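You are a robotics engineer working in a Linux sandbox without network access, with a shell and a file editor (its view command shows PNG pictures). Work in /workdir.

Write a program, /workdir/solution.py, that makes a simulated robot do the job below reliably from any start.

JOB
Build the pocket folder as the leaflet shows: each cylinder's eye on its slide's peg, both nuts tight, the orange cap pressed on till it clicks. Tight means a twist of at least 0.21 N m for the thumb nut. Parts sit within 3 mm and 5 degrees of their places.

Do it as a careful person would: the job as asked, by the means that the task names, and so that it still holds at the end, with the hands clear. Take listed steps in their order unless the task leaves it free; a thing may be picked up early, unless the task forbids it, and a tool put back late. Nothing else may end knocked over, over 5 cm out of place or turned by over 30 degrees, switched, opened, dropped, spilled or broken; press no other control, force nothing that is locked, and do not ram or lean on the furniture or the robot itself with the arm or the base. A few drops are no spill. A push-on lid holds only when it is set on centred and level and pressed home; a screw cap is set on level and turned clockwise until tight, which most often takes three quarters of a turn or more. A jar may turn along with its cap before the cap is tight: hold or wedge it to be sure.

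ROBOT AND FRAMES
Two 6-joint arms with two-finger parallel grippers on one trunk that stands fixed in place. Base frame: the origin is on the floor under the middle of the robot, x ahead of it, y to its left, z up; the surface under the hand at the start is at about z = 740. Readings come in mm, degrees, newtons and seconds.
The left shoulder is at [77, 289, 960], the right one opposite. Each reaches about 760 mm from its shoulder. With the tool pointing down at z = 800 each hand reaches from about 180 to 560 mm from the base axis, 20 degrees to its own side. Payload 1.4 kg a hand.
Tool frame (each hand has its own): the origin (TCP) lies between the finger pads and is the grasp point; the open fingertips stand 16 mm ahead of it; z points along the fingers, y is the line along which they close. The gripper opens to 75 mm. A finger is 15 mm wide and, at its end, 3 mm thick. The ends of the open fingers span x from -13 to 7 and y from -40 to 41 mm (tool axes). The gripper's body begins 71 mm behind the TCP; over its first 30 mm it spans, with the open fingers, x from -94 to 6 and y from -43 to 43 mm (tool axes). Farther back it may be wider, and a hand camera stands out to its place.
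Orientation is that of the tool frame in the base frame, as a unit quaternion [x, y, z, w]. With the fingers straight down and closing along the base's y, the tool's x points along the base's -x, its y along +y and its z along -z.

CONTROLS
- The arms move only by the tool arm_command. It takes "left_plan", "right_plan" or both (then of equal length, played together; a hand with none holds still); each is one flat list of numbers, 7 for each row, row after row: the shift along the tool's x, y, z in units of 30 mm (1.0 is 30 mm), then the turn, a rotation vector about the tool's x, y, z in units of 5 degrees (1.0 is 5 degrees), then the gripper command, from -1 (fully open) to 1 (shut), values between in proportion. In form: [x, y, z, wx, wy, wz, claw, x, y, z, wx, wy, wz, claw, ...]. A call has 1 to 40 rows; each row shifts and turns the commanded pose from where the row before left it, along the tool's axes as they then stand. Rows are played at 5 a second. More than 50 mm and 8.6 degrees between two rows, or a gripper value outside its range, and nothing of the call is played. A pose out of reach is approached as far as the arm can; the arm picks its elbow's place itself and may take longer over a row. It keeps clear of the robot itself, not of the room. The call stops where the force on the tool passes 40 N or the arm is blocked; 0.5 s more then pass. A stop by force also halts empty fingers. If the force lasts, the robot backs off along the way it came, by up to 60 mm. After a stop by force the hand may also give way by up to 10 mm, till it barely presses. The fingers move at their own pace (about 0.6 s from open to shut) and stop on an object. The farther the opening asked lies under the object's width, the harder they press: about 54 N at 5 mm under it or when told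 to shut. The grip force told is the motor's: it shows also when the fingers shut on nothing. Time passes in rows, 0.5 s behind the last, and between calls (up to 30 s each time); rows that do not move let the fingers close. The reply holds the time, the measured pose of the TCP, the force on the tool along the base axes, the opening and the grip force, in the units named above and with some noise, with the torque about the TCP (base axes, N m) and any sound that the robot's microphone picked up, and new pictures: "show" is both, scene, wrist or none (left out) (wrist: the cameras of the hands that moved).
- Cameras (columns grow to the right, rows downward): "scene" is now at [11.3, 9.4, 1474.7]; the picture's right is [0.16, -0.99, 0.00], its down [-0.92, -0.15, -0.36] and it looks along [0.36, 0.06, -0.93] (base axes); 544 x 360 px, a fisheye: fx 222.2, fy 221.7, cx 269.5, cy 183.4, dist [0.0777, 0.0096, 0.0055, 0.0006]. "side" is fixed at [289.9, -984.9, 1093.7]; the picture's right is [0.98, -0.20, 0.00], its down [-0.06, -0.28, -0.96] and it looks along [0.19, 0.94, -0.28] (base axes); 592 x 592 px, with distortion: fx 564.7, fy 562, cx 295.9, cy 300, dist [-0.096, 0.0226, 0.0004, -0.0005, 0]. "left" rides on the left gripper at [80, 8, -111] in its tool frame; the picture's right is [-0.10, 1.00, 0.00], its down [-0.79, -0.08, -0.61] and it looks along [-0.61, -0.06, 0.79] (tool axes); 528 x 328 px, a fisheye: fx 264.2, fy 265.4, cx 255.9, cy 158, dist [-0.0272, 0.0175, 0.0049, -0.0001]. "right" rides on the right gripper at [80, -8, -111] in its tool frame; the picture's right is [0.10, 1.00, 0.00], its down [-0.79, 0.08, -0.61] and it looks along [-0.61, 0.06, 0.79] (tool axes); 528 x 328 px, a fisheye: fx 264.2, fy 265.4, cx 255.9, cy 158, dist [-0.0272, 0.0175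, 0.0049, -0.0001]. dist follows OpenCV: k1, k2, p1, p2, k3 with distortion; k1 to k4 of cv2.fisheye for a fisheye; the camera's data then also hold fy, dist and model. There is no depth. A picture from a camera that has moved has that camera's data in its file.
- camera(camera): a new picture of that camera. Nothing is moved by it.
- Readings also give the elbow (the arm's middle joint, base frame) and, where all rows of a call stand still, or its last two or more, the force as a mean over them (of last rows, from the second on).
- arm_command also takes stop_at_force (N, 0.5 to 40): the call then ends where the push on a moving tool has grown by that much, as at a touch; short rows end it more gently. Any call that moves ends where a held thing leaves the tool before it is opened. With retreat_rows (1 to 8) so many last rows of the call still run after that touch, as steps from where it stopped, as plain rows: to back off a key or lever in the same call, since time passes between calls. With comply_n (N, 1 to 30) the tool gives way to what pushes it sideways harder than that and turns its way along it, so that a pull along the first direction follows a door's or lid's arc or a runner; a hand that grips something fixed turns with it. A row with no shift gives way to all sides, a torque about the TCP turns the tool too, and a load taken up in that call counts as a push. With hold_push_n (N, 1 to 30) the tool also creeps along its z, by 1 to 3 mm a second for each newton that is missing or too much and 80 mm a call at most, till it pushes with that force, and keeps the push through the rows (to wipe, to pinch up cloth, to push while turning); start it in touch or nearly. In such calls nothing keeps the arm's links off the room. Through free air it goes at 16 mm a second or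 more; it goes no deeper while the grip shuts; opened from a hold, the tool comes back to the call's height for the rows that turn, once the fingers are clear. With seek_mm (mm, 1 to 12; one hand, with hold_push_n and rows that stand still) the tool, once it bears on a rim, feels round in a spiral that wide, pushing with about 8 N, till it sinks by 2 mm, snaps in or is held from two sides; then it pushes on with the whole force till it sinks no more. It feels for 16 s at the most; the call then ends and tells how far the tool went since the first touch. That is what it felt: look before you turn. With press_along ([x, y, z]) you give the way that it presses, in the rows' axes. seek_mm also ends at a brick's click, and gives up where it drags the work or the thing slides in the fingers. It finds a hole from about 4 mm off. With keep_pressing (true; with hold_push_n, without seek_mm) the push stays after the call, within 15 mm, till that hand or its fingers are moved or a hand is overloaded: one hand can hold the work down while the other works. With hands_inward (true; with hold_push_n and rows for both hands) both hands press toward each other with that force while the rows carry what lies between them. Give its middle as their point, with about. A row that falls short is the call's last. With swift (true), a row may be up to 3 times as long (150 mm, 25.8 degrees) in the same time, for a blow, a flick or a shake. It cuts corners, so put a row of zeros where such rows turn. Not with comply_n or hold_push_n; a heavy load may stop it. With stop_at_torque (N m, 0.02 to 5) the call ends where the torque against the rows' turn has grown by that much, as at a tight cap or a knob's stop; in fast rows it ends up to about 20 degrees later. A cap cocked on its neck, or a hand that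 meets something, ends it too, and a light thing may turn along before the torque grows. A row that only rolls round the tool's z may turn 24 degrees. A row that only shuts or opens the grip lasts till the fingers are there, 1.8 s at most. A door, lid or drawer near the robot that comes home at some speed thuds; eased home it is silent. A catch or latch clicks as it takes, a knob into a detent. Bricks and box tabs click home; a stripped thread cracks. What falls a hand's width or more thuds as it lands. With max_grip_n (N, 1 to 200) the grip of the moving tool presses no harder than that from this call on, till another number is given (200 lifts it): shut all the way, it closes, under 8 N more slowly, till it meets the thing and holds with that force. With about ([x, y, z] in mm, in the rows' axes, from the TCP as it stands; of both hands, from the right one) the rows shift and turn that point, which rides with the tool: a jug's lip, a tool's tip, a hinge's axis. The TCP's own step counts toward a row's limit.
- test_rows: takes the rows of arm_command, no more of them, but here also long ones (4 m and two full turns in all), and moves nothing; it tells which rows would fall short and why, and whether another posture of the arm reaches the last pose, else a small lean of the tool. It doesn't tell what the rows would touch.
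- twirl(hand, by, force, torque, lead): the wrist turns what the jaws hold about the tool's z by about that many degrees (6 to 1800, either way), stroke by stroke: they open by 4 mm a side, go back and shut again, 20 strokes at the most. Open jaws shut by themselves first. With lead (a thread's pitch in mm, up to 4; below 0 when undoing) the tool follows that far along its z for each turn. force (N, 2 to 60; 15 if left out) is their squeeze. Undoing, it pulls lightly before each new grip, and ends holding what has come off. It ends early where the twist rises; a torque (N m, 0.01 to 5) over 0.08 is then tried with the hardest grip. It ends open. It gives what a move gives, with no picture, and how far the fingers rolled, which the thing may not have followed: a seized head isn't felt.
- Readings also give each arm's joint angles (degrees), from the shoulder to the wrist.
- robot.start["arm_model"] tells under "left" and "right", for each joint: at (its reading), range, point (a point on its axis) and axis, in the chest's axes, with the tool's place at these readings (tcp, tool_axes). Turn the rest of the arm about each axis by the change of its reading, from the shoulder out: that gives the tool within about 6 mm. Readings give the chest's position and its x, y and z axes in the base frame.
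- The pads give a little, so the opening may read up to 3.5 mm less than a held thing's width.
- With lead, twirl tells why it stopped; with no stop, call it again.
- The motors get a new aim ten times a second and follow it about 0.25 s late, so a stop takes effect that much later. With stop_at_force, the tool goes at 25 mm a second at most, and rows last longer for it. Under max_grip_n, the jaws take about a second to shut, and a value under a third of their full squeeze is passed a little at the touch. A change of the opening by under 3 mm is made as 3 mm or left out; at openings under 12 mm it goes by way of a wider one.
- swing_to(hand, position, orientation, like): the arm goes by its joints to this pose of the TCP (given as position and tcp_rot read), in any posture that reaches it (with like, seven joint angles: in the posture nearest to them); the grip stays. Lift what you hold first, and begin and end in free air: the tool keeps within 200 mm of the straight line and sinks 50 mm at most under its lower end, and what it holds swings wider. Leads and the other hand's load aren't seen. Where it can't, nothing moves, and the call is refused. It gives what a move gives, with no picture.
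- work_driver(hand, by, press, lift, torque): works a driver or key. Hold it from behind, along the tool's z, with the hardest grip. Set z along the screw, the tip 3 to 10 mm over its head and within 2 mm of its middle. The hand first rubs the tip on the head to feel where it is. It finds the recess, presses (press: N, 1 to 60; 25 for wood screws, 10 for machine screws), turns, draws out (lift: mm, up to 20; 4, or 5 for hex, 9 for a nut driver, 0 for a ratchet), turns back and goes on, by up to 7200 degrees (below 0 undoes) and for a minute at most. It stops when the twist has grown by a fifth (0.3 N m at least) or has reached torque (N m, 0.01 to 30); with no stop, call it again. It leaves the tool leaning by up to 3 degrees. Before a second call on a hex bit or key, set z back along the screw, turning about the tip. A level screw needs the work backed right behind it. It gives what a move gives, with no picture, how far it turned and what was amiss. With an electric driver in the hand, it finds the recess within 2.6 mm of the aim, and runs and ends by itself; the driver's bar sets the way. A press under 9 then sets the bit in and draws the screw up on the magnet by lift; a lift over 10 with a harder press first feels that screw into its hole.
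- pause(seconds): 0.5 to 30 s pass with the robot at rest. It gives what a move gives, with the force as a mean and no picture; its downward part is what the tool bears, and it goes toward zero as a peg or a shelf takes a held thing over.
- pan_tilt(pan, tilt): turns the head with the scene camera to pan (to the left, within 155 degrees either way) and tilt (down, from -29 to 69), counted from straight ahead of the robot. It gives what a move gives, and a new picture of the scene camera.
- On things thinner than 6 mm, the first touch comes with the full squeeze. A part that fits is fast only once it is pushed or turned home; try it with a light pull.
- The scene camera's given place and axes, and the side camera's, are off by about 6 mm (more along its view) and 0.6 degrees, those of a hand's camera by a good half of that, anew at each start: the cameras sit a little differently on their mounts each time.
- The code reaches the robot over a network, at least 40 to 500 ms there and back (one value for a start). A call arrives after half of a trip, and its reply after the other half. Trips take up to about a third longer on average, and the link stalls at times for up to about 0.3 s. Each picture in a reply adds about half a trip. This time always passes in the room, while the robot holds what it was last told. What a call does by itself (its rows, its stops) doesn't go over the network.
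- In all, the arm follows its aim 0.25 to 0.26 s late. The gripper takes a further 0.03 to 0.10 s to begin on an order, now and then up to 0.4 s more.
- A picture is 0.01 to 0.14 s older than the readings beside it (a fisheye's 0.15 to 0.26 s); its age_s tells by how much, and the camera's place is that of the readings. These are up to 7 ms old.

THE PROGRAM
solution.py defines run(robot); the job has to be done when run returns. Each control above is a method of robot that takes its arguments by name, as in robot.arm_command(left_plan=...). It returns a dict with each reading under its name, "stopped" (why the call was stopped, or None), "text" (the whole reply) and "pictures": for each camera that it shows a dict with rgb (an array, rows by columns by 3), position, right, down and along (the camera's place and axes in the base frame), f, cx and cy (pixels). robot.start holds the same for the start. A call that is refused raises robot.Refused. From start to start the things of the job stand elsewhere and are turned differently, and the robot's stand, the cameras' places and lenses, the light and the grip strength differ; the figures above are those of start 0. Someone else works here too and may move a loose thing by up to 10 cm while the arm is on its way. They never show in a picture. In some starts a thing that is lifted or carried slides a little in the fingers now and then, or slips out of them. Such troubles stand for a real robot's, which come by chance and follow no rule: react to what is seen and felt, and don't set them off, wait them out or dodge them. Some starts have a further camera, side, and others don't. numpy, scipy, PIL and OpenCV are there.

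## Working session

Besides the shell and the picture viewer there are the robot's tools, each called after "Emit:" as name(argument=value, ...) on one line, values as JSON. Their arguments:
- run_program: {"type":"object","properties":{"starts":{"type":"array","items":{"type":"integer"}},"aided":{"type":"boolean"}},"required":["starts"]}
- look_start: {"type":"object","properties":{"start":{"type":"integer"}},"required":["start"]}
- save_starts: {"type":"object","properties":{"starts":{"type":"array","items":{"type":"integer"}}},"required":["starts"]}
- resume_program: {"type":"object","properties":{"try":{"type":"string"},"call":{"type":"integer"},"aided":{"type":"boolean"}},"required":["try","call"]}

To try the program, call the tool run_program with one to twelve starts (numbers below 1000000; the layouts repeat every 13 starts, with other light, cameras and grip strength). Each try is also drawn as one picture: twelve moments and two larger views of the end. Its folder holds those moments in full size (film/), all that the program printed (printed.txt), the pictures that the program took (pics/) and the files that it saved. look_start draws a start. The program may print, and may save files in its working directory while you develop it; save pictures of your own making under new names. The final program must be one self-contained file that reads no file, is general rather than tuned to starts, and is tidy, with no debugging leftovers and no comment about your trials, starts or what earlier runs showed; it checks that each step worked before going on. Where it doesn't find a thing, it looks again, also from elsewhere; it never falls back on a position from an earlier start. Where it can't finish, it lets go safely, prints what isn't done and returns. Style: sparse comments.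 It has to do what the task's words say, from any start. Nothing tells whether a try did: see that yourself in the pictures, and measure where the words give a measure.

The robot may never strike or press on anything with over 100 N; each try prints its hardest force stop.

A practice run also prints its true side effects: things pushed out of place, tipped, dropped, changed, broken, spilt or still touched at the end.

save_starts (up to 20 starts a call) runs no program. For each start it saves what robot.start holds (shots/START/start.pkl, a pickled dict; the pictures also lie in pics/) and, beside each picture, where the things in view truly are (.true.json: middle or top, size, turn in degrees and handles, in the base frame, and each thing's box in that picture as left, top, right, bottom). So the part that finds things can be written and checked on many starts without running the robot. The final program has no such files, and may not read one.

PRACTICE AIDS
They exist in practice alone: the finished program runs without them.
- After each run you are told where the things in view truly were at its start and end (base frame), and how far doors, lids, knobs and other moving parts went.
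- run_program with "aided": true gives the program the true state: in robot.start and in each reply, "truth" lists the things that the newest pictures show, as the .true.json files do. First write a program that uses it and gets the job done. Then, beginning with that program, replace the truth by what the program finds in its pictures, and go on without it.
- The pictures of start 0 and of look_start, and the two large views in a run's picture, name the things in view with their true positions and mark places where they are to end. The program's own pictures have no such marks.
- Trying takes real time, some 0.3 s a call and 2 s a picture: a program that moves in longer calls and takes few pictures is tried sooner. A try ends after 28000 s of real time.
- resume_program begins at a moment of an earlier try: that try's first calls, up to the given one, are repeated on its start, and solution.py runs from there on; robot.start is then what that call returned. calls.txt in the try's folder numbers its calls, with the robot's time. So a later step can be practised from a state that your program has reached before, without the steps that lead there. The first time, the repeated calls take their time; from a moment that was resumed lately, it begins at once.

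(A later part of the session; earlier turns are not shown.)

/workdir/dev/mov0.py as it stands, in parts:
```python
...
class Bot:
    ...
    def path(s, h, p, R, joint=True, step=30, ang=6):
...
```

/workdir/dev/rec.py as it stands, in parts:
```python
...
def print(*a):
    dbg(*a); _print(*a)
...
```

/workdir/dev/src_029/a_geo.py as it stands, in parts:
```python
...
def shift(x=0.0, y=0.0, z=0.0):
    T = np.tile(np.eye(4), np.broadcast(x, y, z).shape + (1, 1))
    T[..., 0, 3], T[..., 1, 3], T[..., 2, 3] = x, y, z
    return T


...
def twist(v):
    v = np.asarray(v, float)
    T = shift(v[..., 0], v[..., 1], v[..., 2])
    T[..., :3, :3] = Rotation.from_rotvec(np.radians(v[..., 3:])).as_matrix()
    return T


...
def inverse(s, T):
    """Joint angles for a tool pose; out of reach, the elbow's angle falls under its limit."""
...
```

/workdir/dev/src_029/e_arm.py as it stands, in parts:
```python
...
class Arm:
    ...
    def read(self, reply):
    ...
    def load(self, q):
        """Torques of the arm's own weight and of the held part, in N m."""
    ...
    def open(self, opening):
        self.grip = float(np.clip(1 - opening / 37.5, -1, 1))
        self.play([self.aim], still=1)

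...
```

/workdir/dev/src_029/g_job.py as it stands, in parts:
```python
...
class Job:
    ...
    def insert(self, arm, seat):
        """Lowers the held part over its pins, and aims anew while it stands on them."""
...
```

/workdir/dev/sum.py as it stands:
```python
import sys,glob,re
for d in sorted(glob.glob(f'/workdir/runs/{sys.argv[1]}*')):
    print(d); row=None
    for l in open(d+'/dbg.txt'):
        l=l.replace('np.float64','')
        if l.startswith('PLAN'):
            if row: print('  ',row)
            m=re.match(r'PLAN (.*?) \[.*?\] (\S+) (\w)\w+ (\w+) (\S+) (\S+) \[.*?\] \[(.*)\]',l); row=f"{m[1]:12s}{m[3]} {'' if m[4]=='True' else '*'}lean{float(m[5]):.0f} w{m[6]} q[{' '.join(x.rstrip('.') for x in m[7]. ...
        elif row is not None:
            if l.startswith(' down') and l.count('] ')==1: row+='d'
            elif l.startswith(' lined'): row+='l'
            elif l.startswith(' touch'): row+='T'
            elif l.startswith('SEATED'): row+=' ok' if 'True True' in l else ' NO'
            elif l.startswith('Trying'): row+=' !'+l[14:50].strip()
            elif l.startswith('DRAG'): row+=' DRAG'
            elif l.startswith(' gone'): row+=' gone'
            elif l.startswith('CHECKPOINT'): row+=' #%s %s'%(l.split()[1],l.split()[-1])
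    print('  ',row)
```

```bash
cd /workdir; python3 dev/sum.py 031 | cut -c1-170 | grep -E "runs|!|T.*T.*T"; for s in 15 17; do echo == $s; grep -nE -B14 -A6 "force on the tool passed.*\[" runs/031_start$s/dbg.txt | cut -c1-220; done
```

```text
/workdir/runs/031_start15
   short slide l lean35 w42.3 q[36 66 53 26 74 -24] d !the left arm fell short: stopped in
   short slide l lean35 w42.3 q[36 66 53 26 74 -24] dd !the left arm fell short: stopped in gone
   short slide r lean10 w42.3 q[17 60 60 51 82 -46] dlllllTlllllTll !the right arm strayed from its aim.
   cylinder    r lean25 w29.6 q[14 59 64 36 105 37] d !the right arm fell short: stopped in gone
/workdir/runs/031_start17
   long slide  l lean10 w42.3 q[16 50 79 41 94 19] d !the left arm fell short: stopped in
   cylinder    l lean45 w29.6 q[27 66 59 10 92 4] ddlTllllTllTllTlT ok #483 849s
   nut         r lean25 w27.2 q[29 63 48 45 88 -4] dlllllT ok #710 1316s DRAG !the right arm strayed from its aim. DRAG DRAG
/workdir/runs/031_start20
   cylinder    l lean45 w29.6 q[27 72 44 34 125 40] dllTllTllT ok #362 664s
/workdir/runs/031_start21
   cylinder    r *lean55 w29.6 q[10 29 138 14 37 -92] d !the right arm fell short: stopped in gone
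   cylinder    r *lean50 w29.6 q[-18 29 128 11 48 -75] d !the right arm fell short: stopped in gone
   cylinder    r lean40 w29.6 q[36 66 55 18 98 7] dlTlllTlTlTlT ok #524 1016s
/workdir/runs/031_start22
   cylinder    r lean35 w29.6 q[27 63 57 35 118 45] dlTlllTllT ok #415 775s
   sleeve      l lean0 w18.0 q[22 59 64 57 90 92] dllTTT ok #533 1018s
== 15
108-    poise 0.6 [-0.13 -0.07  0.08 -0.2  -0.15  0.03]
109-   look 38 #136 287s r [ 0.  -0.1  0.1  0.  -0.   0. ] pla:0.84/530 lon:0.86/129 [-0.   0.  -0.  -0.   0.2  0. ]
110- lined 0.52 [-1.1   3.88  8.6   1.14  0.3   0.15]
111-   look 39 #140 291s r [ 0.7  0.7 -0.3 -0.2  0.  -0.1] pla:0.85/543 lon:0.88/118 [-0.1 -0.4  0.6 -0.1  0.2 -0. ]
112- touch 0j [-1.8  -0.33  0.62 -0.38  0.25  0.05] [-6.1, -1.6, 5.9]
113-   look 40 #143 295s r [ 0.4 -0.2 -0.3  0.1  0.2  0. ] pla:0.83/539 lon:0.87/117 [ 0.2  0.4 -0.6  0.5 -0.5  0.2]
114- touch 0j [ 0.24  0.49 -0.28  0.07  0.31  0.13] [-2.1, 0.2, 5.0]
115-   look 41 #147 300s r [-0.3 -0.2  1.2 -0.  -0.  -0. ] pla:0.85/547 lon:0.95/116
116-SEATED long slide True True [ 0.36  0.7  -0.7   0.35 -0.01 -0.12] [(441, -211, 764, -90, 0)]
117-CHECKPOINT 147 before short slide 300s
118-PLAN short slide [637.25 358.44 752.1 ] 5.8 left True 35.0 42.3 [-12.  70.  47.  39.  62. -52.] [ 36.  66.  53.  26.  74. -24.]
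119-   look 42 #151 314s l [-2.3 -1.6 -0.5  0.2 -0.5 -0.4] pla:0.73/220 sho:0.89/123 sho:0.88/74
120-   look 43 #156 325s l [-0.2 -0.8 -0.2  0.   0.  -0. ] pla:0.80/183 sho:0.83/112
121- down [ 0.13 -0.79  0.92  0.33 -0.03 -0.18] -0.8304032543709354
122:  !! 157 arm_command stopped in row 1 (left hand): the force on the tool passed its limit at 40 N (the readings are from after the stop); the commanded pose is now the measured one ['stops so far: 1, the hardest at 4
123-Trying again: the left arm fell short: stopped in row 1 (left hand): the force on the tool passed its limit at 40 N (the readings are from after the stop); the commanded pose is now the measured one.
124-PLAN short slide [638.26 361.61 752.1 ] 5.9 left True 35.0 42.3 [-12.  71.  45.  40.  62. -51.] [ 36.  66.  53.  26.  74. -24.]
125-   look 44 #164 339s l [-0.7 -0.7 -0.4  0.1 -0.1 -0.1] pla:0.76/218 sho:0.91/117 sho:0.88/74
126-   look 45 #167 343s l [-0.1 -0.1 -0.2  0.   0.   0. ] pla:0.77/179 sho:0.89/113
127- down [-3.    0.97 -1.88 -0.12 -0.02  0.05] 3.2659416568161532
128-   look 46 #171 348s l [-0.8 -0.2  0.5  0.  -0.  -0.1] pla:0.75/186 sho:0.79/100
== 17
53- lined 0.5 [ 1.89  2.76  9.21  1.09 -0.57  0.  ]
54- sink [-0.55 -1.38  3.4  -0.2   0.15  0.06]
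55-   look 19 #56 104s l [-0.1  0.6  0.1 -0.2  0.   0. ] pla:0.82/617 tem:0.86/180 [ 0.1  0.  -0.   0.1 -0.  -0.1]
56- touch 0j [-0.21  0.16  0.65  0.13  0.1  -0.  ] [-3.7, 2.8, 2.6]
57-   look 20 #60 110s l [-0.3 -0.9  0.5  0.1  0.1 -0. ] pla:0.82/592 tem:0.99/213
58-SEATED template True True [-0.08  0.31  0.36  0.   -0.08  0.12] [(506, 80, 762, -90, 0)]
59-CHECKPOINT 60 before long slide 110s
60-PLAN long slide [441.03 614.2  752.1 ] 1.3 left True 10.0 42.3 [-39.  62.  60.  50.  98.  35.] [16. 50. 79. 41. 94. 19.]
61-   look 21 #63 117s l [ 0.1 -0.9  0.6  0.3 -0.1 -0.1] lon:0.92/149
62- new long slide [442.19 613.34 752.1 ] 0.76 0 False [('long slide', np.float64(0.5))]
63-PLAN long slide [442.19 613.34 752.1 ] 1.3 left True 10.0 42.3 [-39.  62.  60.  50.  98.  35.] [16. 50. 79. 41. 94. 19.]
64-   look 22 #65 120s l [ 0.1 -0.7  0.3  0.2 -0.  -0. ] lon:0.92/147
65-   look 23 #68 124s l [-0.2  0.1 -0.5  0.1 -0.   0. ] lon:0.89/152
66- down [ 2.71  0.52  0.34 -0.47  0.58  0.34] -0.8092122790726535
67:  !! 69 arm_command stopped in row 3 (left hand): the force on the tool passed its limit at 40 N (the readings are from after the stop); the commanded pose is now the measured one ['stops so far: 1, the hardest at 40 
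68-Trying again: the left arm fell short: stopped in row 3 (left hand): the force on the tool passed its limit at 40 N (the readings are from after the stop); the commanded pose is now the measured one.
69-PLAN long slide [442.77 612.89 752.1 ] 1.3 left True 10.0 42.3 [-39.  62.  60.  50.  98.  35.] [16. 50. 79. 41. 94. 19.]
70-   look 24 #76 133s l [-0.  -0.   0.1  0.  -0.  -0. ] lon:0.92/147
71- new template [509.2  802.86 750.  ] 0.29 0 False []
72-   look 25 #80 140s l [ 0.2 -0.4 -0.1  0.1  0.   0. ] lon:0.88/154
73- down [-1.01 -0.79 -1.59 -0.23 -0.25 -0.07] 1.7382523342805598
```

```bash
cd /workdir; for s in 15 17; do echo == $s; grep -nE -B12 -A6 "strayed" runs/031_start$s/dbg.txt | cut -c1-220; done
```

```text
== 15
410- lined 9.5 [ 9.35  9.2   9.22  1.53 -1.53  0.22]
411-    poise 10.61 [ 0.1  -1.03  4.62 -1.22  0.1  -0.04]
412-    poise 11.06 [-0.1  -1.39  5.   -1.42 -0.08  0.1 ]
413-    poise 13.05 [ 0.05 -2.54  6.7  -2.18 -0.11  0.13]
414-    poise 11.43 [ 0.02 -1.61  5.34 -1.55  0.18 -0.17]
415-    poise 9.25 [-0.02 -1.52  4.72 -1.59 -0.03  0.1 ]
416-    poise 12.43 [-0.01 -1.73  6.06 -1.86  0.05  0.01]
417-    poise 11.66 [-0.1  -1.59  4.85 -1.14 -0.11 -0.16]
418-    poise 12.24 [-0.02 -2.29  6.26 -2.04  0.09 -0.01]
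419-    poise 12.66 [ 0.02 -2.28  6.65 -2.25  0.18  0.12]
420-    poise 11.28 [ 0.19 -3.04  6.57 -2.47  0.12  0.14]
421-    poise 11.98 [-0.14 -1.6   5.7  -1.72 -0.1   0.01]
422:Trying again: the right arm strayed from its aim.
423-   look 97 #516 1130s r [-1.3 -0.2  0.1 -0.1  0.  -0.4] pla:0.76/60 sho:0.84/109 [-0.1  0.  -0.3  2.8 -0.2 -0.1]
424-PLAN short slide [ 517.5  -359.98  753.18] 1.2 right True 10.0 42.3 [-9. 52. 79. 44. 99. 72.] [ 17.  60.  60.  51.  82. -46.]
425-   look 98 #525 1145s r [-0.2  0.5  1.3  0.2 -0.1 -0.1] pla:0.78/57 nut:0.97/109 cyl:0.83/85 nut:0.96/101 cap:0.91/126 cyl:0.94/43 bar:0.94/46 cyl:0.84/26 sle:0.91/79 sle:0.91/79 sho:0.87/127
426-  explain [('lon', np.float64(0.18), 0, False), ('lon', np.float64(0.14), 0, False), ('sho', np.float64(0.11), 0, False), ('sho', np.float64(0.16), 0, False), ('lon', np.float64(0.17), 0, False)]
427- gone sleeve [ 557.16 -455.32  750.77]
428-   look 99 #528 1150s r [ 0.1  0.4 -0.6  0.1 -0.2  0.3] pla:0.63/78 sho:0.87/132
== 17
519-    poise 2.64 [ 0.03 -0.7  -0.1  -0.55  0.05 -0.04]
520-    poise 0.18 [ 0.07  0.01 -0.2   0.11  0.23  0.06]
521-   look 161 #702 1307s r [-0.2 -0.3 -0.2 -0.  -0.1  0. ] pla:0.83/264 nut:0.72/94 [ 0.1 -0.1  0.  -0.5 -0.4 -0. ]
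522- lined 0.45 [ 1.12 -1.71  8.21 -1.05 -1.06  0.03]
523-   look 162 #706 1311s r [ 0.6  0.8  0.2 -0.2  0.1 -0.1] pla:0.75/242 nut:0.73/95 [ 0.  -0.   0.1 -0.1  0.  -0. ]
524- touch 0j [-0.2  -0.63  5.57 -0.44 -0.39 -0.01] [-6.3, -3.4, 6.0]
525- sound [-0.2  -0.63  5.57] -0.4 -13.4 in
526-   look 163 #710 1316s r [ 0.7 -0.7 -0.   0.1 -0.1 -0. ] pla:0.83/202 nut:0.91/128
527-SEATED nut True True [-0.02 -0.11 -0.57 -0.23  0.1  -0.  ] [(545, -18, 797, 116, 0)]
528-CHECKPOINT 710 before nut 1316s
529-DRAG nut [ 790.32 -266.73  747.42] right 30 70.0 [  1.  95.  27. -10. 101.  90.] [-59.94  -2.73   0.  ] [ -0.93 -37.31   2.55]
530-   look 164 #712 1328s r [-7.8 -0.8  0.9 -0.1 -0.6 -0.6] nut:0.97/131
531:Trying again: the right arm strayed from its aim.
532-DRAG nut [ 787.69 -265.19  747.42] right 30 70.0 [  1.  93.  31. -13. 101.  90.] [-59.93  -2.87   0.  ] [ -0.9  -37.32   2.54]
533-   look 165 #719 1339s r [ 3.4  0.4 -0.5  0.   0.2  0.3] nut:0.97/129
534-    poise 1.72 [ 0.07  0.8   0.66 -1.3  -0.21 -0.52]
535-    poise 2.56 [ 0.13 -0.66  3.32 -2.6  -0.16 -0.38]
536-    poise 0.87 [-0.02  0.51 -0.03 -1.1   0.07 -0.43]
537-   look 166 #723 1348s r [-0.  0.  0. -0. -0.  0.] nut?:0.40/133
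```

```bash
cd /workdir; sed -n 128,424p runs/031_start15/dbg.txt | grep -vE "^    poise" | cut -c1-200 | head -130; sed -n 345,365p runs/031_start15/dbg.txt | cut -c1-200
```

```text
   look 46 #171 348s l [-0.8 -0.2  0.5  0.  -0.  -0.1] pla:0.75/186 sho:0.79/100
 shut 52.8 [ 3.2  -4.81  1.61  0.59  0.53 -0.6 ]
 gone short slide [639.75 360.76 752.1 ]
   look 47 #177 359s l [-0.2  0.5 -0.1 -0.1 -0.  -0. ] pla:0.90/31 sho:0.90/93
  explain [('sho', np.float64(0.74), 0, False), ('sho', np.float64(0.13), 0, False), ('lon', np.float64(0.4), 0, False), ('sho', np.float64(0.16), 0, False), ('lon', np.float64(0.12), 0, False), ('lon
 new short slide [641.35 358.43 752.1 ] 0.74 0 False []
PLAN short slide [641.35 358.43 752.1 ] 7.0 left True 35.0 42.3 [-11.  72.  42.  42.  62. -52.] [ 36.  66.  53.  26.  74. -24.]
   look 48 #179 367s l [-2.7 -0.8  2.5  0.1 -0.8 -0.1] pla:0.69/222 sho:0.87/75 sho:0.93/124
   look 49 #182 372s l [ 0.6 -0.4 -1.   0.   0.2  0. ] pla:0.74/175 sho:0.94/111
 down [-1.74  3.87 -3.76 -0.39 -0.21  0.09] 4.079361233158011
   look 50 #186 379s l [-0.1 -0.5 -0.2  0.   0.1 -0.1] pla:0.74/174 sho:0.83/112
 down [-0.89  0.6  -1.65 -0.09  0.08 -0.23] 1.8619501161740573
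   look 51 #189 383s l [-0.2 -0.1  0.  -0.  -0.  -0. ] pla:0.78/174 sho:0.77/94
 shut 42.0 [ 0.85  0.08 -1.73  0.12 -0.04 -0.33]
  !! 190 arm_command stopped in row 10 (left hand): the held thing left the tool; the commanded pose is now the measured one ['stops so far: 1, the hardest at 40 N']
Trying again: the left arm fell short: stopped in row 10 (left hand): the held thing left the tool; the commanded pose is now the measured one.
 gone short slide [644.96 362.92 791.78]
   look 52 #197 398s l [-0.   0.4  0.3 -0.1  0.1 -0. ] pla:0.60/5 sho:0.93/104
  explain [('sho', np.float64(0.72), 0, False), ('sho', np.float64(0.15), 0, False), ('lon', np.float64(0.37), 0, False), ('sho', np.float64(0.13), 0, False), ('lon', np.float64(0.14), 0, False), ('lo
 new short slide [634.47 358.47 752.1 ] 0.72 0 False []
PLAN short slide [634.47 358.47 752.1 ] 6.2 left True 35.0 42.3 [-12.  71.  44.  42.  61. -55.] [ 36.  66.  53.  26.  74. -24.]
   look 53 #199 406s l [-1.7 -0.5  1.2  0.1 -0.5 -0.2] pla:0.71/226 sho:0.87/74 sho:0.88/123
   look 54 #203 414s l [-0.3 -0.6 -0.1  0.1  0.1 -0.1] pla:0.73/197 sho:0.82/112
 down [ 1.24  0.23 -1.29  0.25  0.53 -0.6 ] 0.3445670356526307
   look 55 #205 416s l [-0.1 -0.1  0.1 -0.  -0.   0. ] pla:0.72/196 sho:0.77/94
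 shut 42.0 [ 0.91  0.13 -1.08  0.19  0.34 -0.29]
   look 56 #209 428s l [ 2.7 -0.4 -0.1 -0.5  0.3  0. ] pla:0.79/452 sho:0.81/93 [-0.  -0.4 -0.  -0.5  0.1 -0.1]
   look 57 #220 454s l [ 0.5 -0.1 -0.2 -0.   0.1 -0. ] pla:0.76/449 sho:0.75/90 [-0.  -0.3 -0.1 -0.4  0.  -0. ]
 lined 1.13 [ 2.71 -3.26 11.05 -1.39 -0.41  0.11]
   look 58 #228 473s l [ 0.4  0.  -0.1  0.   0.1 -0. ] pla:0.80/429 sho:0.83/88 [ 0.  -0.3 -0.2 -0.4  0.2 -0.2]
 lined 1.34 [ 1.51 -1.33  2.44 -0.6   0.34 -0.08]
   look 59 #241 505s l [ 0.6  0.1 -0.5 -0.   0.  -0.1] pla:0.78/432 sho:0.81/85 [-0.  -0.3 -0.1 -0.3  0.1  0.1]
 lined 0.5 [ 0.8  -1.84  4.88 -0.8   0.17  0.17]
   look 60 #246 511s l [-0.7  1.6  0.4 -0.1 -0.1  0.1] pla:0.77/413 sho:0.75/73 [-0.   0.2 -0.  -0.   0.   0.3]
 touch (-0+0j) [-1.54  0.19  3.74 -0.35  0.56  0.41] [-8.2, 6.2, 4.7]
   look 61 #249 516s l [-0.9  0.1 -0.1  0.1 -0.1 -0. ] pla:0.75/416 sho:0.76/77 [-0.  -0.1 -0.  -0.1  0.2  0.4]
 touch (-0+0j) [ 0.52  0.04  0.49 -0.56  1.02  0.6 ] [6.3, -4.4, 7.4]
   look 62 #253 522s l [-2.1 -0.3  0.5  0.2 -0.1 -0. ] pla:0.79/423 sho:0.83/104
SEATED short slide True True [-0.    0.11  0.51 -0.59 -0.05  1.  ] [(535, -77, 764, 26, 0)]
CHECKPOINT 253 before short slide 522s
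PLAN short slide [551.6  163.02 752.1 ] 8.8 left False 15.0 42.3 [ 16.  59.  65.  39.  85. -18.] [ 37.  25. 127.  24. 104.  87.]
   look 63 #256 531s l [ 1.4 -1.4 -0.2 -0.1  0.2 -0.3] pla:0.79/379 sho:0.91/128
 new sleeve [ 560.82 -480.68  750.77] 0.26 0 False []
   look 64 #259 537s l [ 0.2  0.3  0.3 -0.2 -0.1  0.1] pla:0.77/329 sho:0.85/133
 down [-4.43  0.42 -3.19 -0.24 -0.5   0.24] 4.222571982211093
   look 65 #265 549s l [ 1.   0.  -0.1 -0.1  0.1 -0. ] pla:0.76/324 sho:0.88/133
 down [-0.21  0.63 -1.84 -0.18 -0.04  0.09] 1.8358746428596078
   look 66 #268 552s l [-0.2 -0.3  0.1  0.1 -0.1 -0.1] pla:0.76/309 sho:0.83/117
 shut 52.8 [ 2.11  5.22  2.11 -0.11  0.48 -0.41]
 gone short slide [547.93 159.29 752.1 ]
   look 67 #274 562s l [-0.8  0.6  0.2 -0.2 -0.   0. ] pla:0.84/354
  explain [('sho', np.float64(0.66), 0, np.False_), ('sho', np.float64(0.17), 0, np.False_), ('lon', np.float64(0.37), 0, np.False_), ('lon', np.float64(0.15), 0, np.False_), ('sho', np.float64(0.17),
 new short slide [547.58 158.68 752.1 ] 0.66 0 False []
PLAN short slide [547.58 158.68 752.1 ] 8.8 left False 15.0 42.3 [ 17.  58.  67.  38.  86. -18.] [ 37.  25. 127.  24. 104.  87.]
   look 68 #276 569s l [ 0.9 -0.8 -0.1 -0.   0.2 -0.1] pla:0.78/408 sho:0.85/128
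 new sleeve [ 561.03 -484.67  750.77] 0.28 0 False [('sleeve', np.float64(0.26))]
   look 69 #279 575s l [ 0.3 -0.3 -0.1 -0.  -0.1 -0.1] pla:0.77/331 sho:0.88/133
 down [-0.27 -0.71 -1.44 -0.01 -0.   -0.16] 1.4595787175712758
   look 70 #281 577s l [ 0.2  0.  -0.   0.   0.  -0. ] pla:0.78/319 sho:0.89/108
 shut 42.4 [-0.81  0.1  -0.46 -0.09 -0.16 -0.3 ]
   look 71 #284 585s l [ 0.5  0.2  0.1  0.1  0.1 -0. ] pla:0.84/280 sho:0.93/108 [-0.1  0.9 -0.4  0.9  0.2  0.3]
PLAN short slide [303.3  120.93 752.1 ] 1.5 right True 10.0 42.3 [59. 60. 63. 45. 91. 10.] [ 17.  60.  60.  51.  82. -46.]
   look 72 #293 607s r [ 1.2 -0.2 -0.6  0.1  0.2 -0.1] pla:0.93/207 sho:0.93/129
   look 73 #298 618s r [-1.9  0.2  0.1  0.  -0.2  0.2] pla:0.86/183 sho:0.86/130
 down [-4.64 -3.65 -3.33 -0.08 -0.38  0.43] 4.08749691661933
   look 74 #304 630s r [-0.4  0.2 -0.2 -0.   0.1  0.1] pla:0.84/173 sho:0.88/133
 down [-4.28  0.91 -3.11 -0.08 -0.54  0.2 ] 3.802840573581534
   look 75 #307 633s r [ 0.1 -0.2  0.1  0.1  0.  -0. ] pla:0.84/169 sho:0.88/118
 shut 52.8 [ 0.76  4.83  3.35 -0.02  0.68  0.18]
 gone short slide [305.71 118.97 752.1 ]
   look 76 #314 652s l [0.2 0.6 0.1 0.1 0.1 0. ] pla:0.85/121 cyl:0.88/81
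  explain [('sho', np.float64(0.74), 0, False), ('sho', np.float64(0.15), 0, False), ('sho', np.float64(0.12), 0, False), ('lon', np.float64(0.39), 0, False), ('lon', np.float64(0.11), 0, False), ('lo
 new short slide [305.76 117.75 752.1 ] 0.74 0 False []
PLAN short slide [305.76 117.75 752.1 ] 1.5 right True 10.0 42.3 [59. 59. 64. 45. 91. 10.] [ 17.  60.  60.  51.  82. -46.]
   look 77 #317 664s r [ 1.2  0.2 -0.4 -0.1  0.3 -0.2] pla:0.94/207 sho:0.93/126
   look 78 #320 669s r [-1.5 -0.   0.1  0.1 -0.1  0.1] pla:0.85/191 sho:0.93/132
 down [-1.65 -1.78 -1.86  0.26  0.02  0.31] 2.1227508828839063
   look 79 #323 673s r [ 0.2  0.1 -0.1  0.  -0.  -0. ] pla:0.85/194 sho:0.79/106
 shut 42.4 [ 1.05 -0.24 -0.85  0.18  0.6  -0.29]
   look 80 #327 683s r [-0.1 -0.9 -0.6  0.2  0.   0.3] pla:0.84/358 sho:0.86/106 [-0.1 -0.5  0.8  0.1  0.5  0. ]
   look 81 #340 715s r [-0.1 -0.1  0.1  0.1  0.1  0. ] pla:0.82/365 sho:0.88/106 [ 0.3  0.2 -0.3  0.1 -0.2  0. ]
 lined 8.56 [10.7   8.34 12.87  1.95 -2.08  0.14]
   look 82 #353 746s r [ 0.1 -0.4  0.4  0.   0.   0. ] pla:0.83/368 sho:0.86/106 [-0.   0.1 -0.1  0.1 -0.2 -0.1]
 lined 8.96 [10.95  9.73 14.58  1.96 -2.31  0.06]
   look 83 #366 778s r [ 0.1 -0.1 -0.2  0.  -0.   0.1] pla:0.83/365 sho:0.84/106 [-0.   0.  -0.   0.1 -0.  -0. ]
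 lined 8.99 [10.48  9.92 13.92  1.88 -2.06 -0.06]
   look 84 #379 810s r [-0.3  0.3 -0.1 -0.  -0.  -0. ] pla:0.83/383 sho:0.86/106 [ 0.   0.1 -0.1  0.1 -0.1 -0. ]
 lined 10.69 [12.19 12.29 17.21  2.34 -2.53 -0.13]
   look 85 #392 842s r [-0.  -0.3 -0.1  0.1  0.1  0. ] pla:0.86/373 sho:0.87/105 [ 0.2 -0.3  0.3 -0.2 -0.1 -0.2]
 lined 10.03 [11.76 11.26 16.14  1.7  -2.31 -0.15]
   look 86 #397 848s r [ 0.6  1.4  0.3  0.1  0.  -0.1] pla:0.83/355 sho:0.87/105 [-0.1  0.1 -0.1 -0.1 -0.2 -0.2]
 touch 0j [ 8.58  9.55  6.23  0.01 -0.68 -0.41] [-8.2, -3.1, 4.3]
   look 87 #412 883s r [-0.6 -1.5 -0.1  0.   0.   0.2] pla:0.83/358 sho:0.84/108 [ 0.1 -0.  -0.8  2.1 -0.1 -0. ]
   look 88 #413 883s r [ 0.1  0.1  0.1  0.  -0.   0. ] pla:0.80/359 sho:0.81/108 [-0.1  0.3 -0.3  0.6 -0.1 -0. ]
 lined 9.25 [ 9.26  7.46  6.63  4.1  -1.47 -0.11]
   look 89 #426 915s r [ 0.1 -0.3 -0.3  0.  -0.   0.1] pla:0.81/354 sho:0.84/108 [-0.   0.1 -0.1  0.1 -0.2  0. ]
 lined 9.88 [11.04 10.26 13.23  2.08 -2.36 -0.05]
   look 90 #439 947s r [ 0.3 -0.  -0.2  0.1  0.   0. ] pla:0.84/355 sho:0.87/108 [-0.2  0.4 -0.5  0.3 -0.2  0. ]
 lined 11.01 [11.52 11.9  14.38  2.28 -2.47  0.25]
   look 91 #452 979s r [ 0.2 -0.2 -0.3  0.  -0.   0. ] pla:0.82/364 sho:0.90/107 [-0.   0.1 -0.2  0.1 -0.1 -0. ]
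 lined 10.76 [13.04 11.38 17.05  2.26 -2.47 -0.22]
   look 92 #465 1011s r [-0.1 -0.1  0.1  0.1  0.  -0. ] pla:0.84/351 sho:0.87/110 [ 0.1  0.2 -0.7  2.4  0.  -0.1]
   look 93 #466 1011s r [-0.   0.1  0.   0.   0.   0. ] pla:0.84/351 sho:0.88/110 [-0.1  0.3 -0.4  0.8  0.   0. ]
 lined 9.41 [10.49  9.88 12.75  4.98 -2.03  0.1 ]
   look 94 #471 1017s r [ 0.4  0.6 -0.8  0.1 -0.  -0. ] pla:0.83/343 sho:0.85/110 [ 0.2 -0.3  0.2 -0.4  0.3  0. ]
 touch 0j [ 8.98  8.97  6.84  2.84  0.23 -0.02] [-12.5, -4.1, 3.6]
   look 95 #486 1052s r [ 0.2 -1.3  0.3  0.   0.   0.2] pla:0.85/340 sho:0.84/110 [-0.3  0.4 -0.6  0.2 -0.1  0.2]
 lined 11.68 [11.28  8.94  6.77  1.68 -1.83  0.  ]
   look 96 #499 1084s r [ 0.1 -0.3 -0.1 -0.   0.   0. ] pla:0.85/342 sho:0.85/110 [-0.1  0.  -0.   0.1  0.1  0.2]
 lined 9.5 [ 9.35  9.2   9.22  1.53 -1.53  0.22]
Trying again: the right arm strayed from its aim.
   look 97 #516 1130s r [-1.3 -0.2  0.1 -0.1  0.  -0.4] pla:0.76/60 sho:0.84/109 [-0.1  0.  -0.3  2.8 -0.2 -0.1]
PLAN short slide [ 517.5  -359.98  753.18] 1.2 right True 10.0 42.3 [-9. 52. 79. 44. 99. 72.] [ 17.  60.  60.  51.  82. -46.]
    poise 10.61 [-0.05 -0.67  3.12 -0.3  -0.12  0.1 ]
    poise 10.41 [-0.03 -0.8   3.08 -0.3   0.13 -0.06]
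    poise 11.19 [-0.11 -0.64  3.26 -0.29  0.05 -0.05]
    poise 10.18 [-0.1  -0.6   2.79 -0.1  -0.05 -0.26]
    poise 11.09 [-0.05 -0.9   3.21 -0.28 -0.04  0.17]
   look 90 #439 947s r [ 0.3 -0.  -0.2  0.1  0.   0. ] pla:0.84/355 sho:0.87/108 [-0.2  0.4 -0.5  0.3 -0.2  0. ]
 lined 11.01 [11.52 11.9  14.38  2.28 -2.47  0.25]
    poise 11.77 [ 0.13 -0.83  3.33 -0.18  0.19  0.  ]
    poise 12.66 [ 0.04 -2.03  3.78 -0.34  0.02  0.1 ]
    poise 12.1 [-0.05 -1.46  4.15 -0.72 -0.26 -0.28]
    poise 11.09 [-0.05 -1.59  4.48 -1.25  0.04  0.13]
    poise 10.44 [ 0.19 -1.27  3.48 -0.64  0.17  0.34]
    poise 11.91 [ 0.16 -1.53  4.47 -1.08  0.02  0.27]
    poise 10.06 [ 0.05 -1.53  3.39 -0.55 -0.   -0.29]
    poise 12.31 [ 0.21 -1.96  5.5  -1.83 -0.04  0.37]
    poise 11.18 [-0.07 -1.78  4.44 -1.18 -0.04  0.01]
    poise 11.61 [-0.06 -1.2   4.08 -0.81  0.13 -0.05]
    poise 9.93 [-0.17 -0.69  3.24 -0.55  0.07 -0.1 ]
    poise 10.97 [ 0.08 -0.86  3.68 -0.62 -0.05 -0.1 ]
   look 91 #452 979s r [ 0.2 -0.2 -0.3  0.  -0.   0. ] pla:0.82/364 sho:0.90/107 [-0.   0.1 -0.2  0.1 -0.1 -0. ]
 lined 10.76 [13.04 11.38 17.05  2.26 -2.47 -0.22]
```

```bash
cd /workdir; python3 - <<'E'
import pickle
for run,idx in (('031_start15',(155,157,158)),('031_start17',(67,69,70))):
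    log,V,T=pickle.load(open(f'/workdir/runs/{run}/log.pkl','rb'))
    for i in idx:
        n,k,r=log[i]; print(run,i,n,{a:(b if not isinstance(b,list) else len(b)//7) for a,b in k.items()}); print('\n'.join(l for l in r.get('text','').split('\n') if l.startswith(('left','stop','clock')))[:900]); print()
E
```

```text
031_start15 155 arm_command {'left_plan': 5}
clock: 324.8
left_position: [645.6, 372.5, 766.3]
left_tcp_rot: [0.368, 0.875, -0.098, 0.298]
left_contact_force: [1.3, 0.1, 2.7]
left_ft_torque: [0.03, 0.14, 0.1]
left_grip_width: 68.4
left_finger_force: 0.0
left_joint angles: [-11.8, 71.1, 0.0, 44.6, 40.2, 61.7, -51.2]
left_elbow: [324.1, 354.9, 1046.0]
left joints allow a turn about the tool's z of: [60.0, -30.0]

031_start15 157 arm_command {'left_plan': 3, 'max_grip_n': 200}
clock: 326.4
left_position: [648.8, 371.4, 768.8]
left_tcp_rot: [0.37, 0.872, -0.1, 0.306]
left_contact_force: [1.0, 0.3, 0.7]
left_mean force: [0.93, 1.07, 5.22]
left_ft_torque: [-0.01, -0.01, -0.02]
left_grip_width: 42.2
left_finger_force: 51.3
left_joint angles: [-11.8, 71.0, 0.0, 44.5, 39.7, 60.9, -51.2]
left_elbow: [324.1, 354.9, 1046.0]
left joints allow a turn about the tool's z of: [60.0, -30.0]
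stops so far: 1, the hardest at 40 N
stopped in row 1 (left hand): the force on the tool passed its limit at 40 N (the readings are from after the stop); the commanded pose is now the measured one

031_start15 158 arm_command {'left_plan': 2}
clock: 327.6
left_position: [647.6, 372.4, 769.0]
left_tcp_rot: [0.368, 0.873, -0.1, 0.304]
left_contact_force: [-11.1, -3.5, -0.1]
left_ft_torque: [-0.03, -0.1, 0.01]
left_grip_width: 42.0
left_finger_force: 51.1
left_joint angles: [-11.9, 71.0, 0.0, 44.3, 40.0, 60.9, -51.2]
left_elbow: [323.9, 356.0, 1046.0]
left joints allow a turn about the tool's z of: [60.0, -30.0]
stops so far: 1, the hardest at 40 N

031_start17 67 arm_command {'left_plan': 5}
clock: 124.0
left_position: [446.7, 603.1, 761.1]
left_tcp_rot: [-0.596, 0.797, 0.073, 0.066]
left_contact_force: [-3.8, -1.0, 1.5]
left_ft_torque: [-0.07, 0.04, -0.07]
left_grip_width: 68.9
left_finger_force: 0.1
left_joint angles: [-38.2, 62.3, 0.0, 59.3, 50.6, 98.2, 34.7]
left_elbow: [259.0, 457.1, 1083.2]
left joints allow a turn about the tool's z of: [160.0, -80.0]

031_start17 69 arm_command {'left_plan': 3, 'max_grip_n': 200}
clock: 125.4
left_position: [448.6, 605.1, 764.6]
left_tcp_rot: [-0.596, 0.796, 0.073, 0.072]
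left_contact_force: [-1.9, -1.0, -0.3]
left_mean force: [-3.36, -0.71, 4.67]
left_ft_torque: [0.04, 0.0, -0.03]
left_grip_width: 42.5
left_finger_force: 53.4
left_joint angles: [-38.3, 62.0, 0.0, 59.0, 50.6, 98.2, 34.8]
left_elbow: [258.9, 457.0, 1084.0]
left joints allow a turn about the tool's z of: [160.0, -80.0]
stops so far: 1, the hardest at 40 N
stopped in row 3 (left hand): the force on the tool passed its limit at 40 N (the readings are from after the stop); the commanded pose is now the measured one

031_start17 70 arm_command {'left_plan': 2}
clock: 126.4
left_position: [448.3, 605.0, 764.8]
left_tcp_rot: [-0.596, 0.796, 0.074, 0.071]
left_contact_force: [-7.8, -6.1, -0.1]
left_ft_torque: [0.05, -0.1, -0.01]
left_grip_width: 42.5
left_finger_force: 53.0
left_joint angles: [-38.3, 62.0, 0.0, 58.9, 50.7, 98.2, 34.8]
left_elbow: [258.9, 457.0, 1084.0]
left joints allow a turn about the tool's z of: [160.0, -80.0]
stops so far: 1, the hardest at 40 N
```

```bash
cd /workdir; python3 - <<'E'
import pickle,sys,numpy as np
sys.path.insert(0,'dev')
exec(open('src/a_geo.py').read())
np.set_printoptions(precision=1,suppress=True,linewidth=200)
log,V,T=pickle.load(open('/workdir/runs/031_start15/log.pkl','rb'))
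h='right'; cmd=None
for i,(n,k,r) in enumerate(log):
    if n=='swing_to' and k['hand']==h:
        cmd=shift(*k['position']); cmd[:3,:3]=Rotation.from_quat(k['orientation']).as_matrix(); print(i,'swing')
    if n=='arm_command' and h+'_plan' in k and cmd is not None:
        rows=np.array(k[h+'_plan']).reshape(-1,7)
        for row in rows: cmd=cmd@twist(row[:6]*[30,30,30,5,5,5])
        q=np.delete(r[h+'_joint angles'],2); a=inverse(-1,cmd)
        extra=[l for l in r['text'].split('\n') if l and not l.startswith(('left_','right_','chest','head','clock','truth','stops so')) and 'joints allow' not in l]
        if i<530 and (i%12==0 or 285<i<345 or extra): print(i,len(rows),a,a-q,extra)
E
```

```text
2 swing
36 5 [  45.6   41.   109.4   42.6   46.4 -107.9] [ 0.1  1.1  0.4 -0.6  0.5  0.7] []
48 8 [ 33.1  25.6 132.2 -25.1 113.3  26.1] [ 0.6 -0.2  0.2 -4.1  1.8  0.7] []
60 2 [ 32.7  27.7 132.2 -23.4 112.1  25.6] [ 0.1 -0.6 -0.3 -0.7  0.4  0. ] []
120 3 [ 62.8  58.4  70.6  50.4  89.5 -65.4] [ 0.2  1.1  1.3 -0.9  0.5  0.5] []
132 8 [11.9 44.7 88.5 44.5 90.2 12.7] [ 0.3  0.7  0.1 -0.4  0.4  0.8] []
144 2 [10.8 45.9 87.8 44.3 89.  11.5] [-0.3 -0.3 -0.3  0.  -0.2 -0.1] []
291 31 [59.7 57.5 58.2 51.5 91.1 10.7] [ 1.4  0.2  1.3 -1.7  0.8  1.5] []
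292 2 [59.7 57.5 58.2 51.5 91.1 10.7] [ 1.4  0.2  1.3 -1.3  0.8  1.6] []
294 8 [59.7 59.4 61.8 47.7 91.3 11.1] [ 1.4  0.1  3.4 -1.6  0.8  1.2] []
295 9 [60.7 58.4 63.2 46.8 91.7 11.7] [ 1.4 -0.2  4.2 -2.3  0.8  1.3] []
296 9 [60.8 58.1 63.9 46.5 91.7 11.7] [ 1.6 -0.2  3.8 -2.1  0.9  1.3] []
297 6 [60.9 59.9 66.  43.1 91.7 11.8] [ 1.7 -0.2  4.1 -2.4  0.9  1.4] []
299 8 [60.7 54.7 61.5 49.3 91.6 11.7] [ 1.5 -3.1  2.2 -0.6  0.7  1.2] []
300 8 [61.2 58.  64.7 46.3 91.7 11.8] [ 1.5  0.5  3.1 -1.6  0.9  1.2] []
301 8 [61.2 58.6 64.6 46.7 91.8 11.7] [ 1.7 -0.2  4.4 -2.3  0.7  1.6] []
302 9 [61.3 58.2 64.9 46.4 91.7 11.9] [ 1.5  0.   4.2 -2.1  0.8  1.3] []
303 5 [61.3 60.  66.3 43.  91.6 11.8] [ 1.5 -0.1  4.3 -2.3  0.6  1.2] []
305 2 [61.1 60.6 65.  44.4 91.3 11.6] [ 1.3 -0.5  3.3 -1.3  0.4  1. ] []
306 3 [61.1 60.6 65.  44.4 91.3 11.6] [ 1.3 -0.5  3.3 -1.3  0.5  1. ] []
308 2 [60.9 59.6 64.3 44.6 90.8 11.3] [ 1.2 -1.5  2.7 -1.3  0.   0.7] []
309 2 [60.9 59.6 64.3 44.6 90.8 11.3] [ 1.2 -1.5  3.  -1.4  0.   0.7] []
310 9 [60.9 54.7 59.8 52.1 90.8 11.3] [ 1.3 -3.   2.1 -0.7  0.   0.8] []
311 30 [-39.4  13.9  95.   69.2  89.6   0.8] [-1.  -2.2  1.6  0.5 -0.1 -1.8] []
316 30 [60.6 56.  62.  49.7 91.5 11. ] [ 0.9  0.7  1.4 -2.1  1.   1.3] []
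318 8 [60.5 57.9 65.4 46.1 91.7 11.8] [ 1.4  0.1  3.3 -1.7  0.8  1.3] []
319 5 [60.3 59.8 66.8 43.1 91.6 11.7] [ 1.3 -0.1  4.  -2.2  0.5  1.2] []
321 3 [60.2 60.2 65.8 44.8 91.4 11.4] [ 1.2 -0.   3.  -0.8  0.4  0.9] []
322 3 [60.2 60.2 65.8 44.8 91.4 11.4] [ 1.3 -0.   3.2 -1.   0.4  1. ] []
324 9 [60.1 54.2 61.8 50.6 91.4 11.4] [ 1.2 -3.7  2.5 -1.   0.3  1. ] []
325 19 [ 17.6  57.9  57.5  57.2  82.  -46.3] [ 0.7 -2.3  5.1 -1.9 -0.2 -0.5] []
326 8 [ 18.4  58.7  60.6  53.3  83.4 -45.1] [ 0.8 -1.8  6.3 -3.4  0.9  0.5] []
328 9 [ 18.2  57.2  63.3  48.1  84.  -45.6] [ 0.7 -1.3  5.5 -3.3  1.   0.7] []
329 9 [ 18.2  57.2  63.3  48.1  84.1 -45.6] [ 0.8 -1.4  5.8 -3.4  0.9  0.5] []
330 9 [ 18.1  57.2  63.3  48.   84.  -45.6] [ 0.7 -2.   5.6 -3.3  0.9  0.5] []
331 9 [ 18.1  57.2  63.3  48.1  84.  -45.7] [ 0.7 -1.   4.8 -2.7  1.   0.7] []
332 9 [ 18.1  57.3  63.3  48.2  84.1 -45.6] [ 0.7 -1.2  5.  -3.   1.   0.4] []
333 9 [ 18.1  57.3  63.3  48.3  84.1 -45.7] [ 0.8 -1.6  5.  -3.   1.1  0.6] []
334 9 [ 18.1  57.2  63.3  48.3  84.1 -45.6] [ 0.7 -1.3  5.  -3.1  0.9  0.6] []
335 9 [ 18.1  57.2  63.3  48.3  84.1 -45.6] [ 0.7 -1.7  5.8 -3.4  0.9  0.7] []
336 9 [ 18.1  57.2  63.3  48.1  84.  -45.6] [ 0.6 -2.1  6.5 -4.   0.9  0.6] []
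337 9 [ 18.1  57.2  63.3  47.9  84.  -45.6] [ 0.7 -1.9  6.1 -3.5  0.9  0.5] []
338 9 [ 18.   57.2  63.3  47.9  84.  -45.6] [ 0.7 -1.1  4.4 -2.9  1.   0.6] []
339 9 [ 18.   57.3  63.2  48.1  84.  -45.6] [ 0.8 -1.4  4.5 -2.8  1.   0.8] []
341 9 [ 18.1  57.2  63.1  48.5  84.  -45.5] [ 0.6 -1.5  5.3 -3.2  0.7  0.3] []
342 9 [ 18.   57.2  63.1  48.4  83.9 -45.6] [ 0.5 -1.4  5.  -2.9  0.8  0.3] []
343 9 [ 18.   57.2  63.1  48.6  83.9 -45.6] [ 0.8 -1.3  5.  -2.9  0.9  0.5] []
344 9 [ 18.   57.3  63.1  48.6  83.9 -45.6] [ 0.7 -1.6  5.  -3.1  0.9  0.6] []
348 9 [ 18.1  57.4  63.   48.5  83.9 -45.5] [ 0.9 -1.8  5.3 -3.1  0.9  0.9] []
360 9 [ 18.1  57.5  62.5  48.8  83.8 -45.4] [ 0.8 -1.3  5.3 -3.3  0.8  0.9] []
372 9 [ 18.1  57.6  62.2  48.9  83.7 -45.4] [ 1.  -1.6  5.3 -3.3  0.9  1.2] []
384 9 [ 18.1  57.7  62.2  49.2  83.7 -45.4] [ 0.7 -1.9  6.  -3.4  0.6  0.6] []
396 2 [ 17.7  63.1  57.5  51.7  82.5 -45.9] [ 0.5 -0.5  5.4 -3.6 -0.4  0.3] []
408 9 [ 17.8  57.7  62.2  49.   83.  -45.8] [ 0.9 -2.   5.6 -3.5  0.6  1. ] []
420 9 [ 18.8  60.3  57.   53.5  85.2 -45.3] [ 0.9 -2.2  6.2 -3.4  0.7  1. ] []
432 9 [ 18.6  60.6  56.4  54.1  85.  -45.4] [ 0.8 -1.9  5.2 -2.8  0.8  1. ] []
444 9 [ 18.4  61.1  55.3  54.9  85.  -45.5] [ 0.9 -2.6  6.6 -4.1  0.9  1.2] []
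456 9 [ 18.6  61.4  54.7  55.4  85.  -45.4] [ 1.  -2.1  6.5 -3.8  0.9  1.3] []
468 2 [ 18.4  64.3  52.3  56.5  84.7 -45.8] [ 0.7 -1.4  5.1 -3.3  0.4  0.6] []
480 9 [ 19.4  64.2  49.4  59.7  87.4 -44.8] [ 0.8 -3.3  8.4 -4.7  0.8  0.8] []
492 9 [ 19.3  64.6  48.4  60.5  87.3 -44.9] [ 0.7 -2.3  7.7 -4.4  0.7  0.6] []
504 9 [ 19.5  64.6  48.3  60.5  87.6 -44.5] [ 1.  -2.9  7.9 -4.9  0.9  1. ] []
514 swing
637 swing
995 swing
1060 swing
```

```bash
cd /workdir; python3 - <<'E'
import pickle,glob,numpy as np
np.set_printoptions(precision=1,suppress=True,linewidth=200)
for d in sorted(glob.glob('/workdir/runs/03[01]_*')+glob.glob('/workdir/runs/029_*')):
    log,V,T=pickle.load(open(d+'/log.pkl','rb'))
    mv=[i for i,(n,k,r) in enumerate(log) if 'left_position' in r]
    for j,i in enumerate(mv):
        n,k,r=log[i]
        if r.get('stopped') and j+3<len(mv):
            o='right' if 'left_plan' in k else 'left'
            f=lambda m: np.array(log[m][2][o+'_position'])
            print(d[-11:],i,r['stopped'][26:70],f(i)-f(mv[j-1]),f(mv[j+3])-f(mv[j-1]))
E
```

```text
029_start10 675 nd): the torque grew by the amount asked; th [ 0.1  0.1 -0.4] [ 0.1  0.1 -0.4]
029_start10 748 and): the torque grew by the amount asked; t [ 0.3  0.3 -0.3] [ 0.5  0.3 -0.4]
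029_start11 557 nd): the torque grew by the amount asked; th [ 0.3  0.1 -0.5] [ 0.4  0.1 -0.5]
029_start11 661 d): the torque grew by the amount asked; the [ 0.7  0.2 -0.7] [ 0.7  0.2 -0.7]
029_start12 716 nd): the torque grew by the amount asked; th [ 0.3  0.2 -0.5] [ 0.4  0.2 -0.6]
029_start12 805 nd): the torque grew by the amount asked; th [ 0.3  0.1 -0.3] [ 0.4  0.1 -0.3]
/029_start5 692 nd): the torque grew by the amount asked; th [ 0.4 -0.1 -0.2] [ 0.5 -0.1 -0.3]
/029_start5 782 nd): the torque grew by the amount asked; th [ 0.4  0.3 -0.1] [ 0.5  0.3 -0.2]
030_start13 713 nd): the torque grew by the amount asked; th [ 0.4  0.3 -0.1] [ 0.5  0.4 -0.2]
030_start13 817 d): the torque grew by the amount asked; the [ 0.6  0.3 -0.5] [ 0.6  0.3 -0.5]
030_start14 1099 nd): the torque grew by the amount asked; th [ 0.6  0.5 -0.2] [ 0.6  0.5 -0.2]
030_start14 1171 d): the torque grew by the amount asked; the [0.2 0.1 0. ] [ 0.2  0.2 -0.1]
030_start16 690 and): the torque grew by the amount asked; t [ 0.6 -0.2 -0.3] [ 0.7 -0.2 -0.3]
030_start16 783 nd): the torque grew by the amount asked; th [ 0.6  0.3 -0.4] [ 0.6  0.3 -0.4]
030_start19 644 and): the torque grew by the amount asked; t [ 0.3  0.2 -0.3] [ 0.4  0.1 -0.3]
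030_start19 729 nd): the torque grew by the amount asked; th [ 0.6  0.2 -0.3] [ 0.6  0.2 -0.3]
031_start15 157 d): the force on the tool passed its limit a [ 0.4  0.2 -0.4] [ 0.7  0.  -0.4]
031_start15 190 nd): the held thing left the tool; the comma [ 0.2  0.2 -0.1] [ 0.2  0.2 -0.1]
031_start15 633 nd): the held thing left the tool; the comma [0.3 0.1 0.2] [0.3 0.1 0.2]
031_start15 990 and): the torque grew by the amount asked; t [-0.1  0.  -0.5] [ 0.   0.  -0.6]
031_start15 1055 nd): the torque grew by the amount asked; th [0.  0.1 0. ] [0.  0.1 0. ]
031_start17 69 d): the force on the tool passed its limit a [ 0.2 -0.1 -0.1] [ 0.2 -0.1 -0.2]
031_start17 858 nd): the torque grew by the amount asked; th [ 0.  -0.1 -0.2] [ 0.1 -0.2 -0.3]
031_start17 929 d): the torque grew by the amount asked; the [ 0.5  0.  -0.3] [ 0.7  0.1 -0.3]
031_start20 624 and): the torque grew by the amount asked; t [ 0.3  0.3 -0.1] [ 0.4  0.3 -0.2]
031_start20 715 nd): the torque grew by the amount asked; th [ 0.5  0.2 -0.3] [ 0.6  0.2 -0.4]
031_start21 388 nd): the held thing left the tool; the comma [ 0.3  0.1 -0.3] [ 0.4  0.1 -0.4]
031_start21 426 nd): the held thing left the tool; the comma [0.1 0.  0. ] [0.1 0.  0. ]
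031_start21 706 nd): the torque grew by the amount asked; th [0. 0. 0.] [0. 0. 0.]
031_start21 778 d): the torque grew by the amount asked; the [ 0.7  0.2 -0.3] [ 0.8  0.2 -0.3]
031_start22 700 d): the torque grew by the amount asked; the [ 0.3  0.3 -0.5] [ 0.4  0.4 -0.6]
031_start22 777 nd): the torque grew by the amount asked; th [ 0.3  0.2 -0.3] [ 0.4  0.2 -0.4]
```

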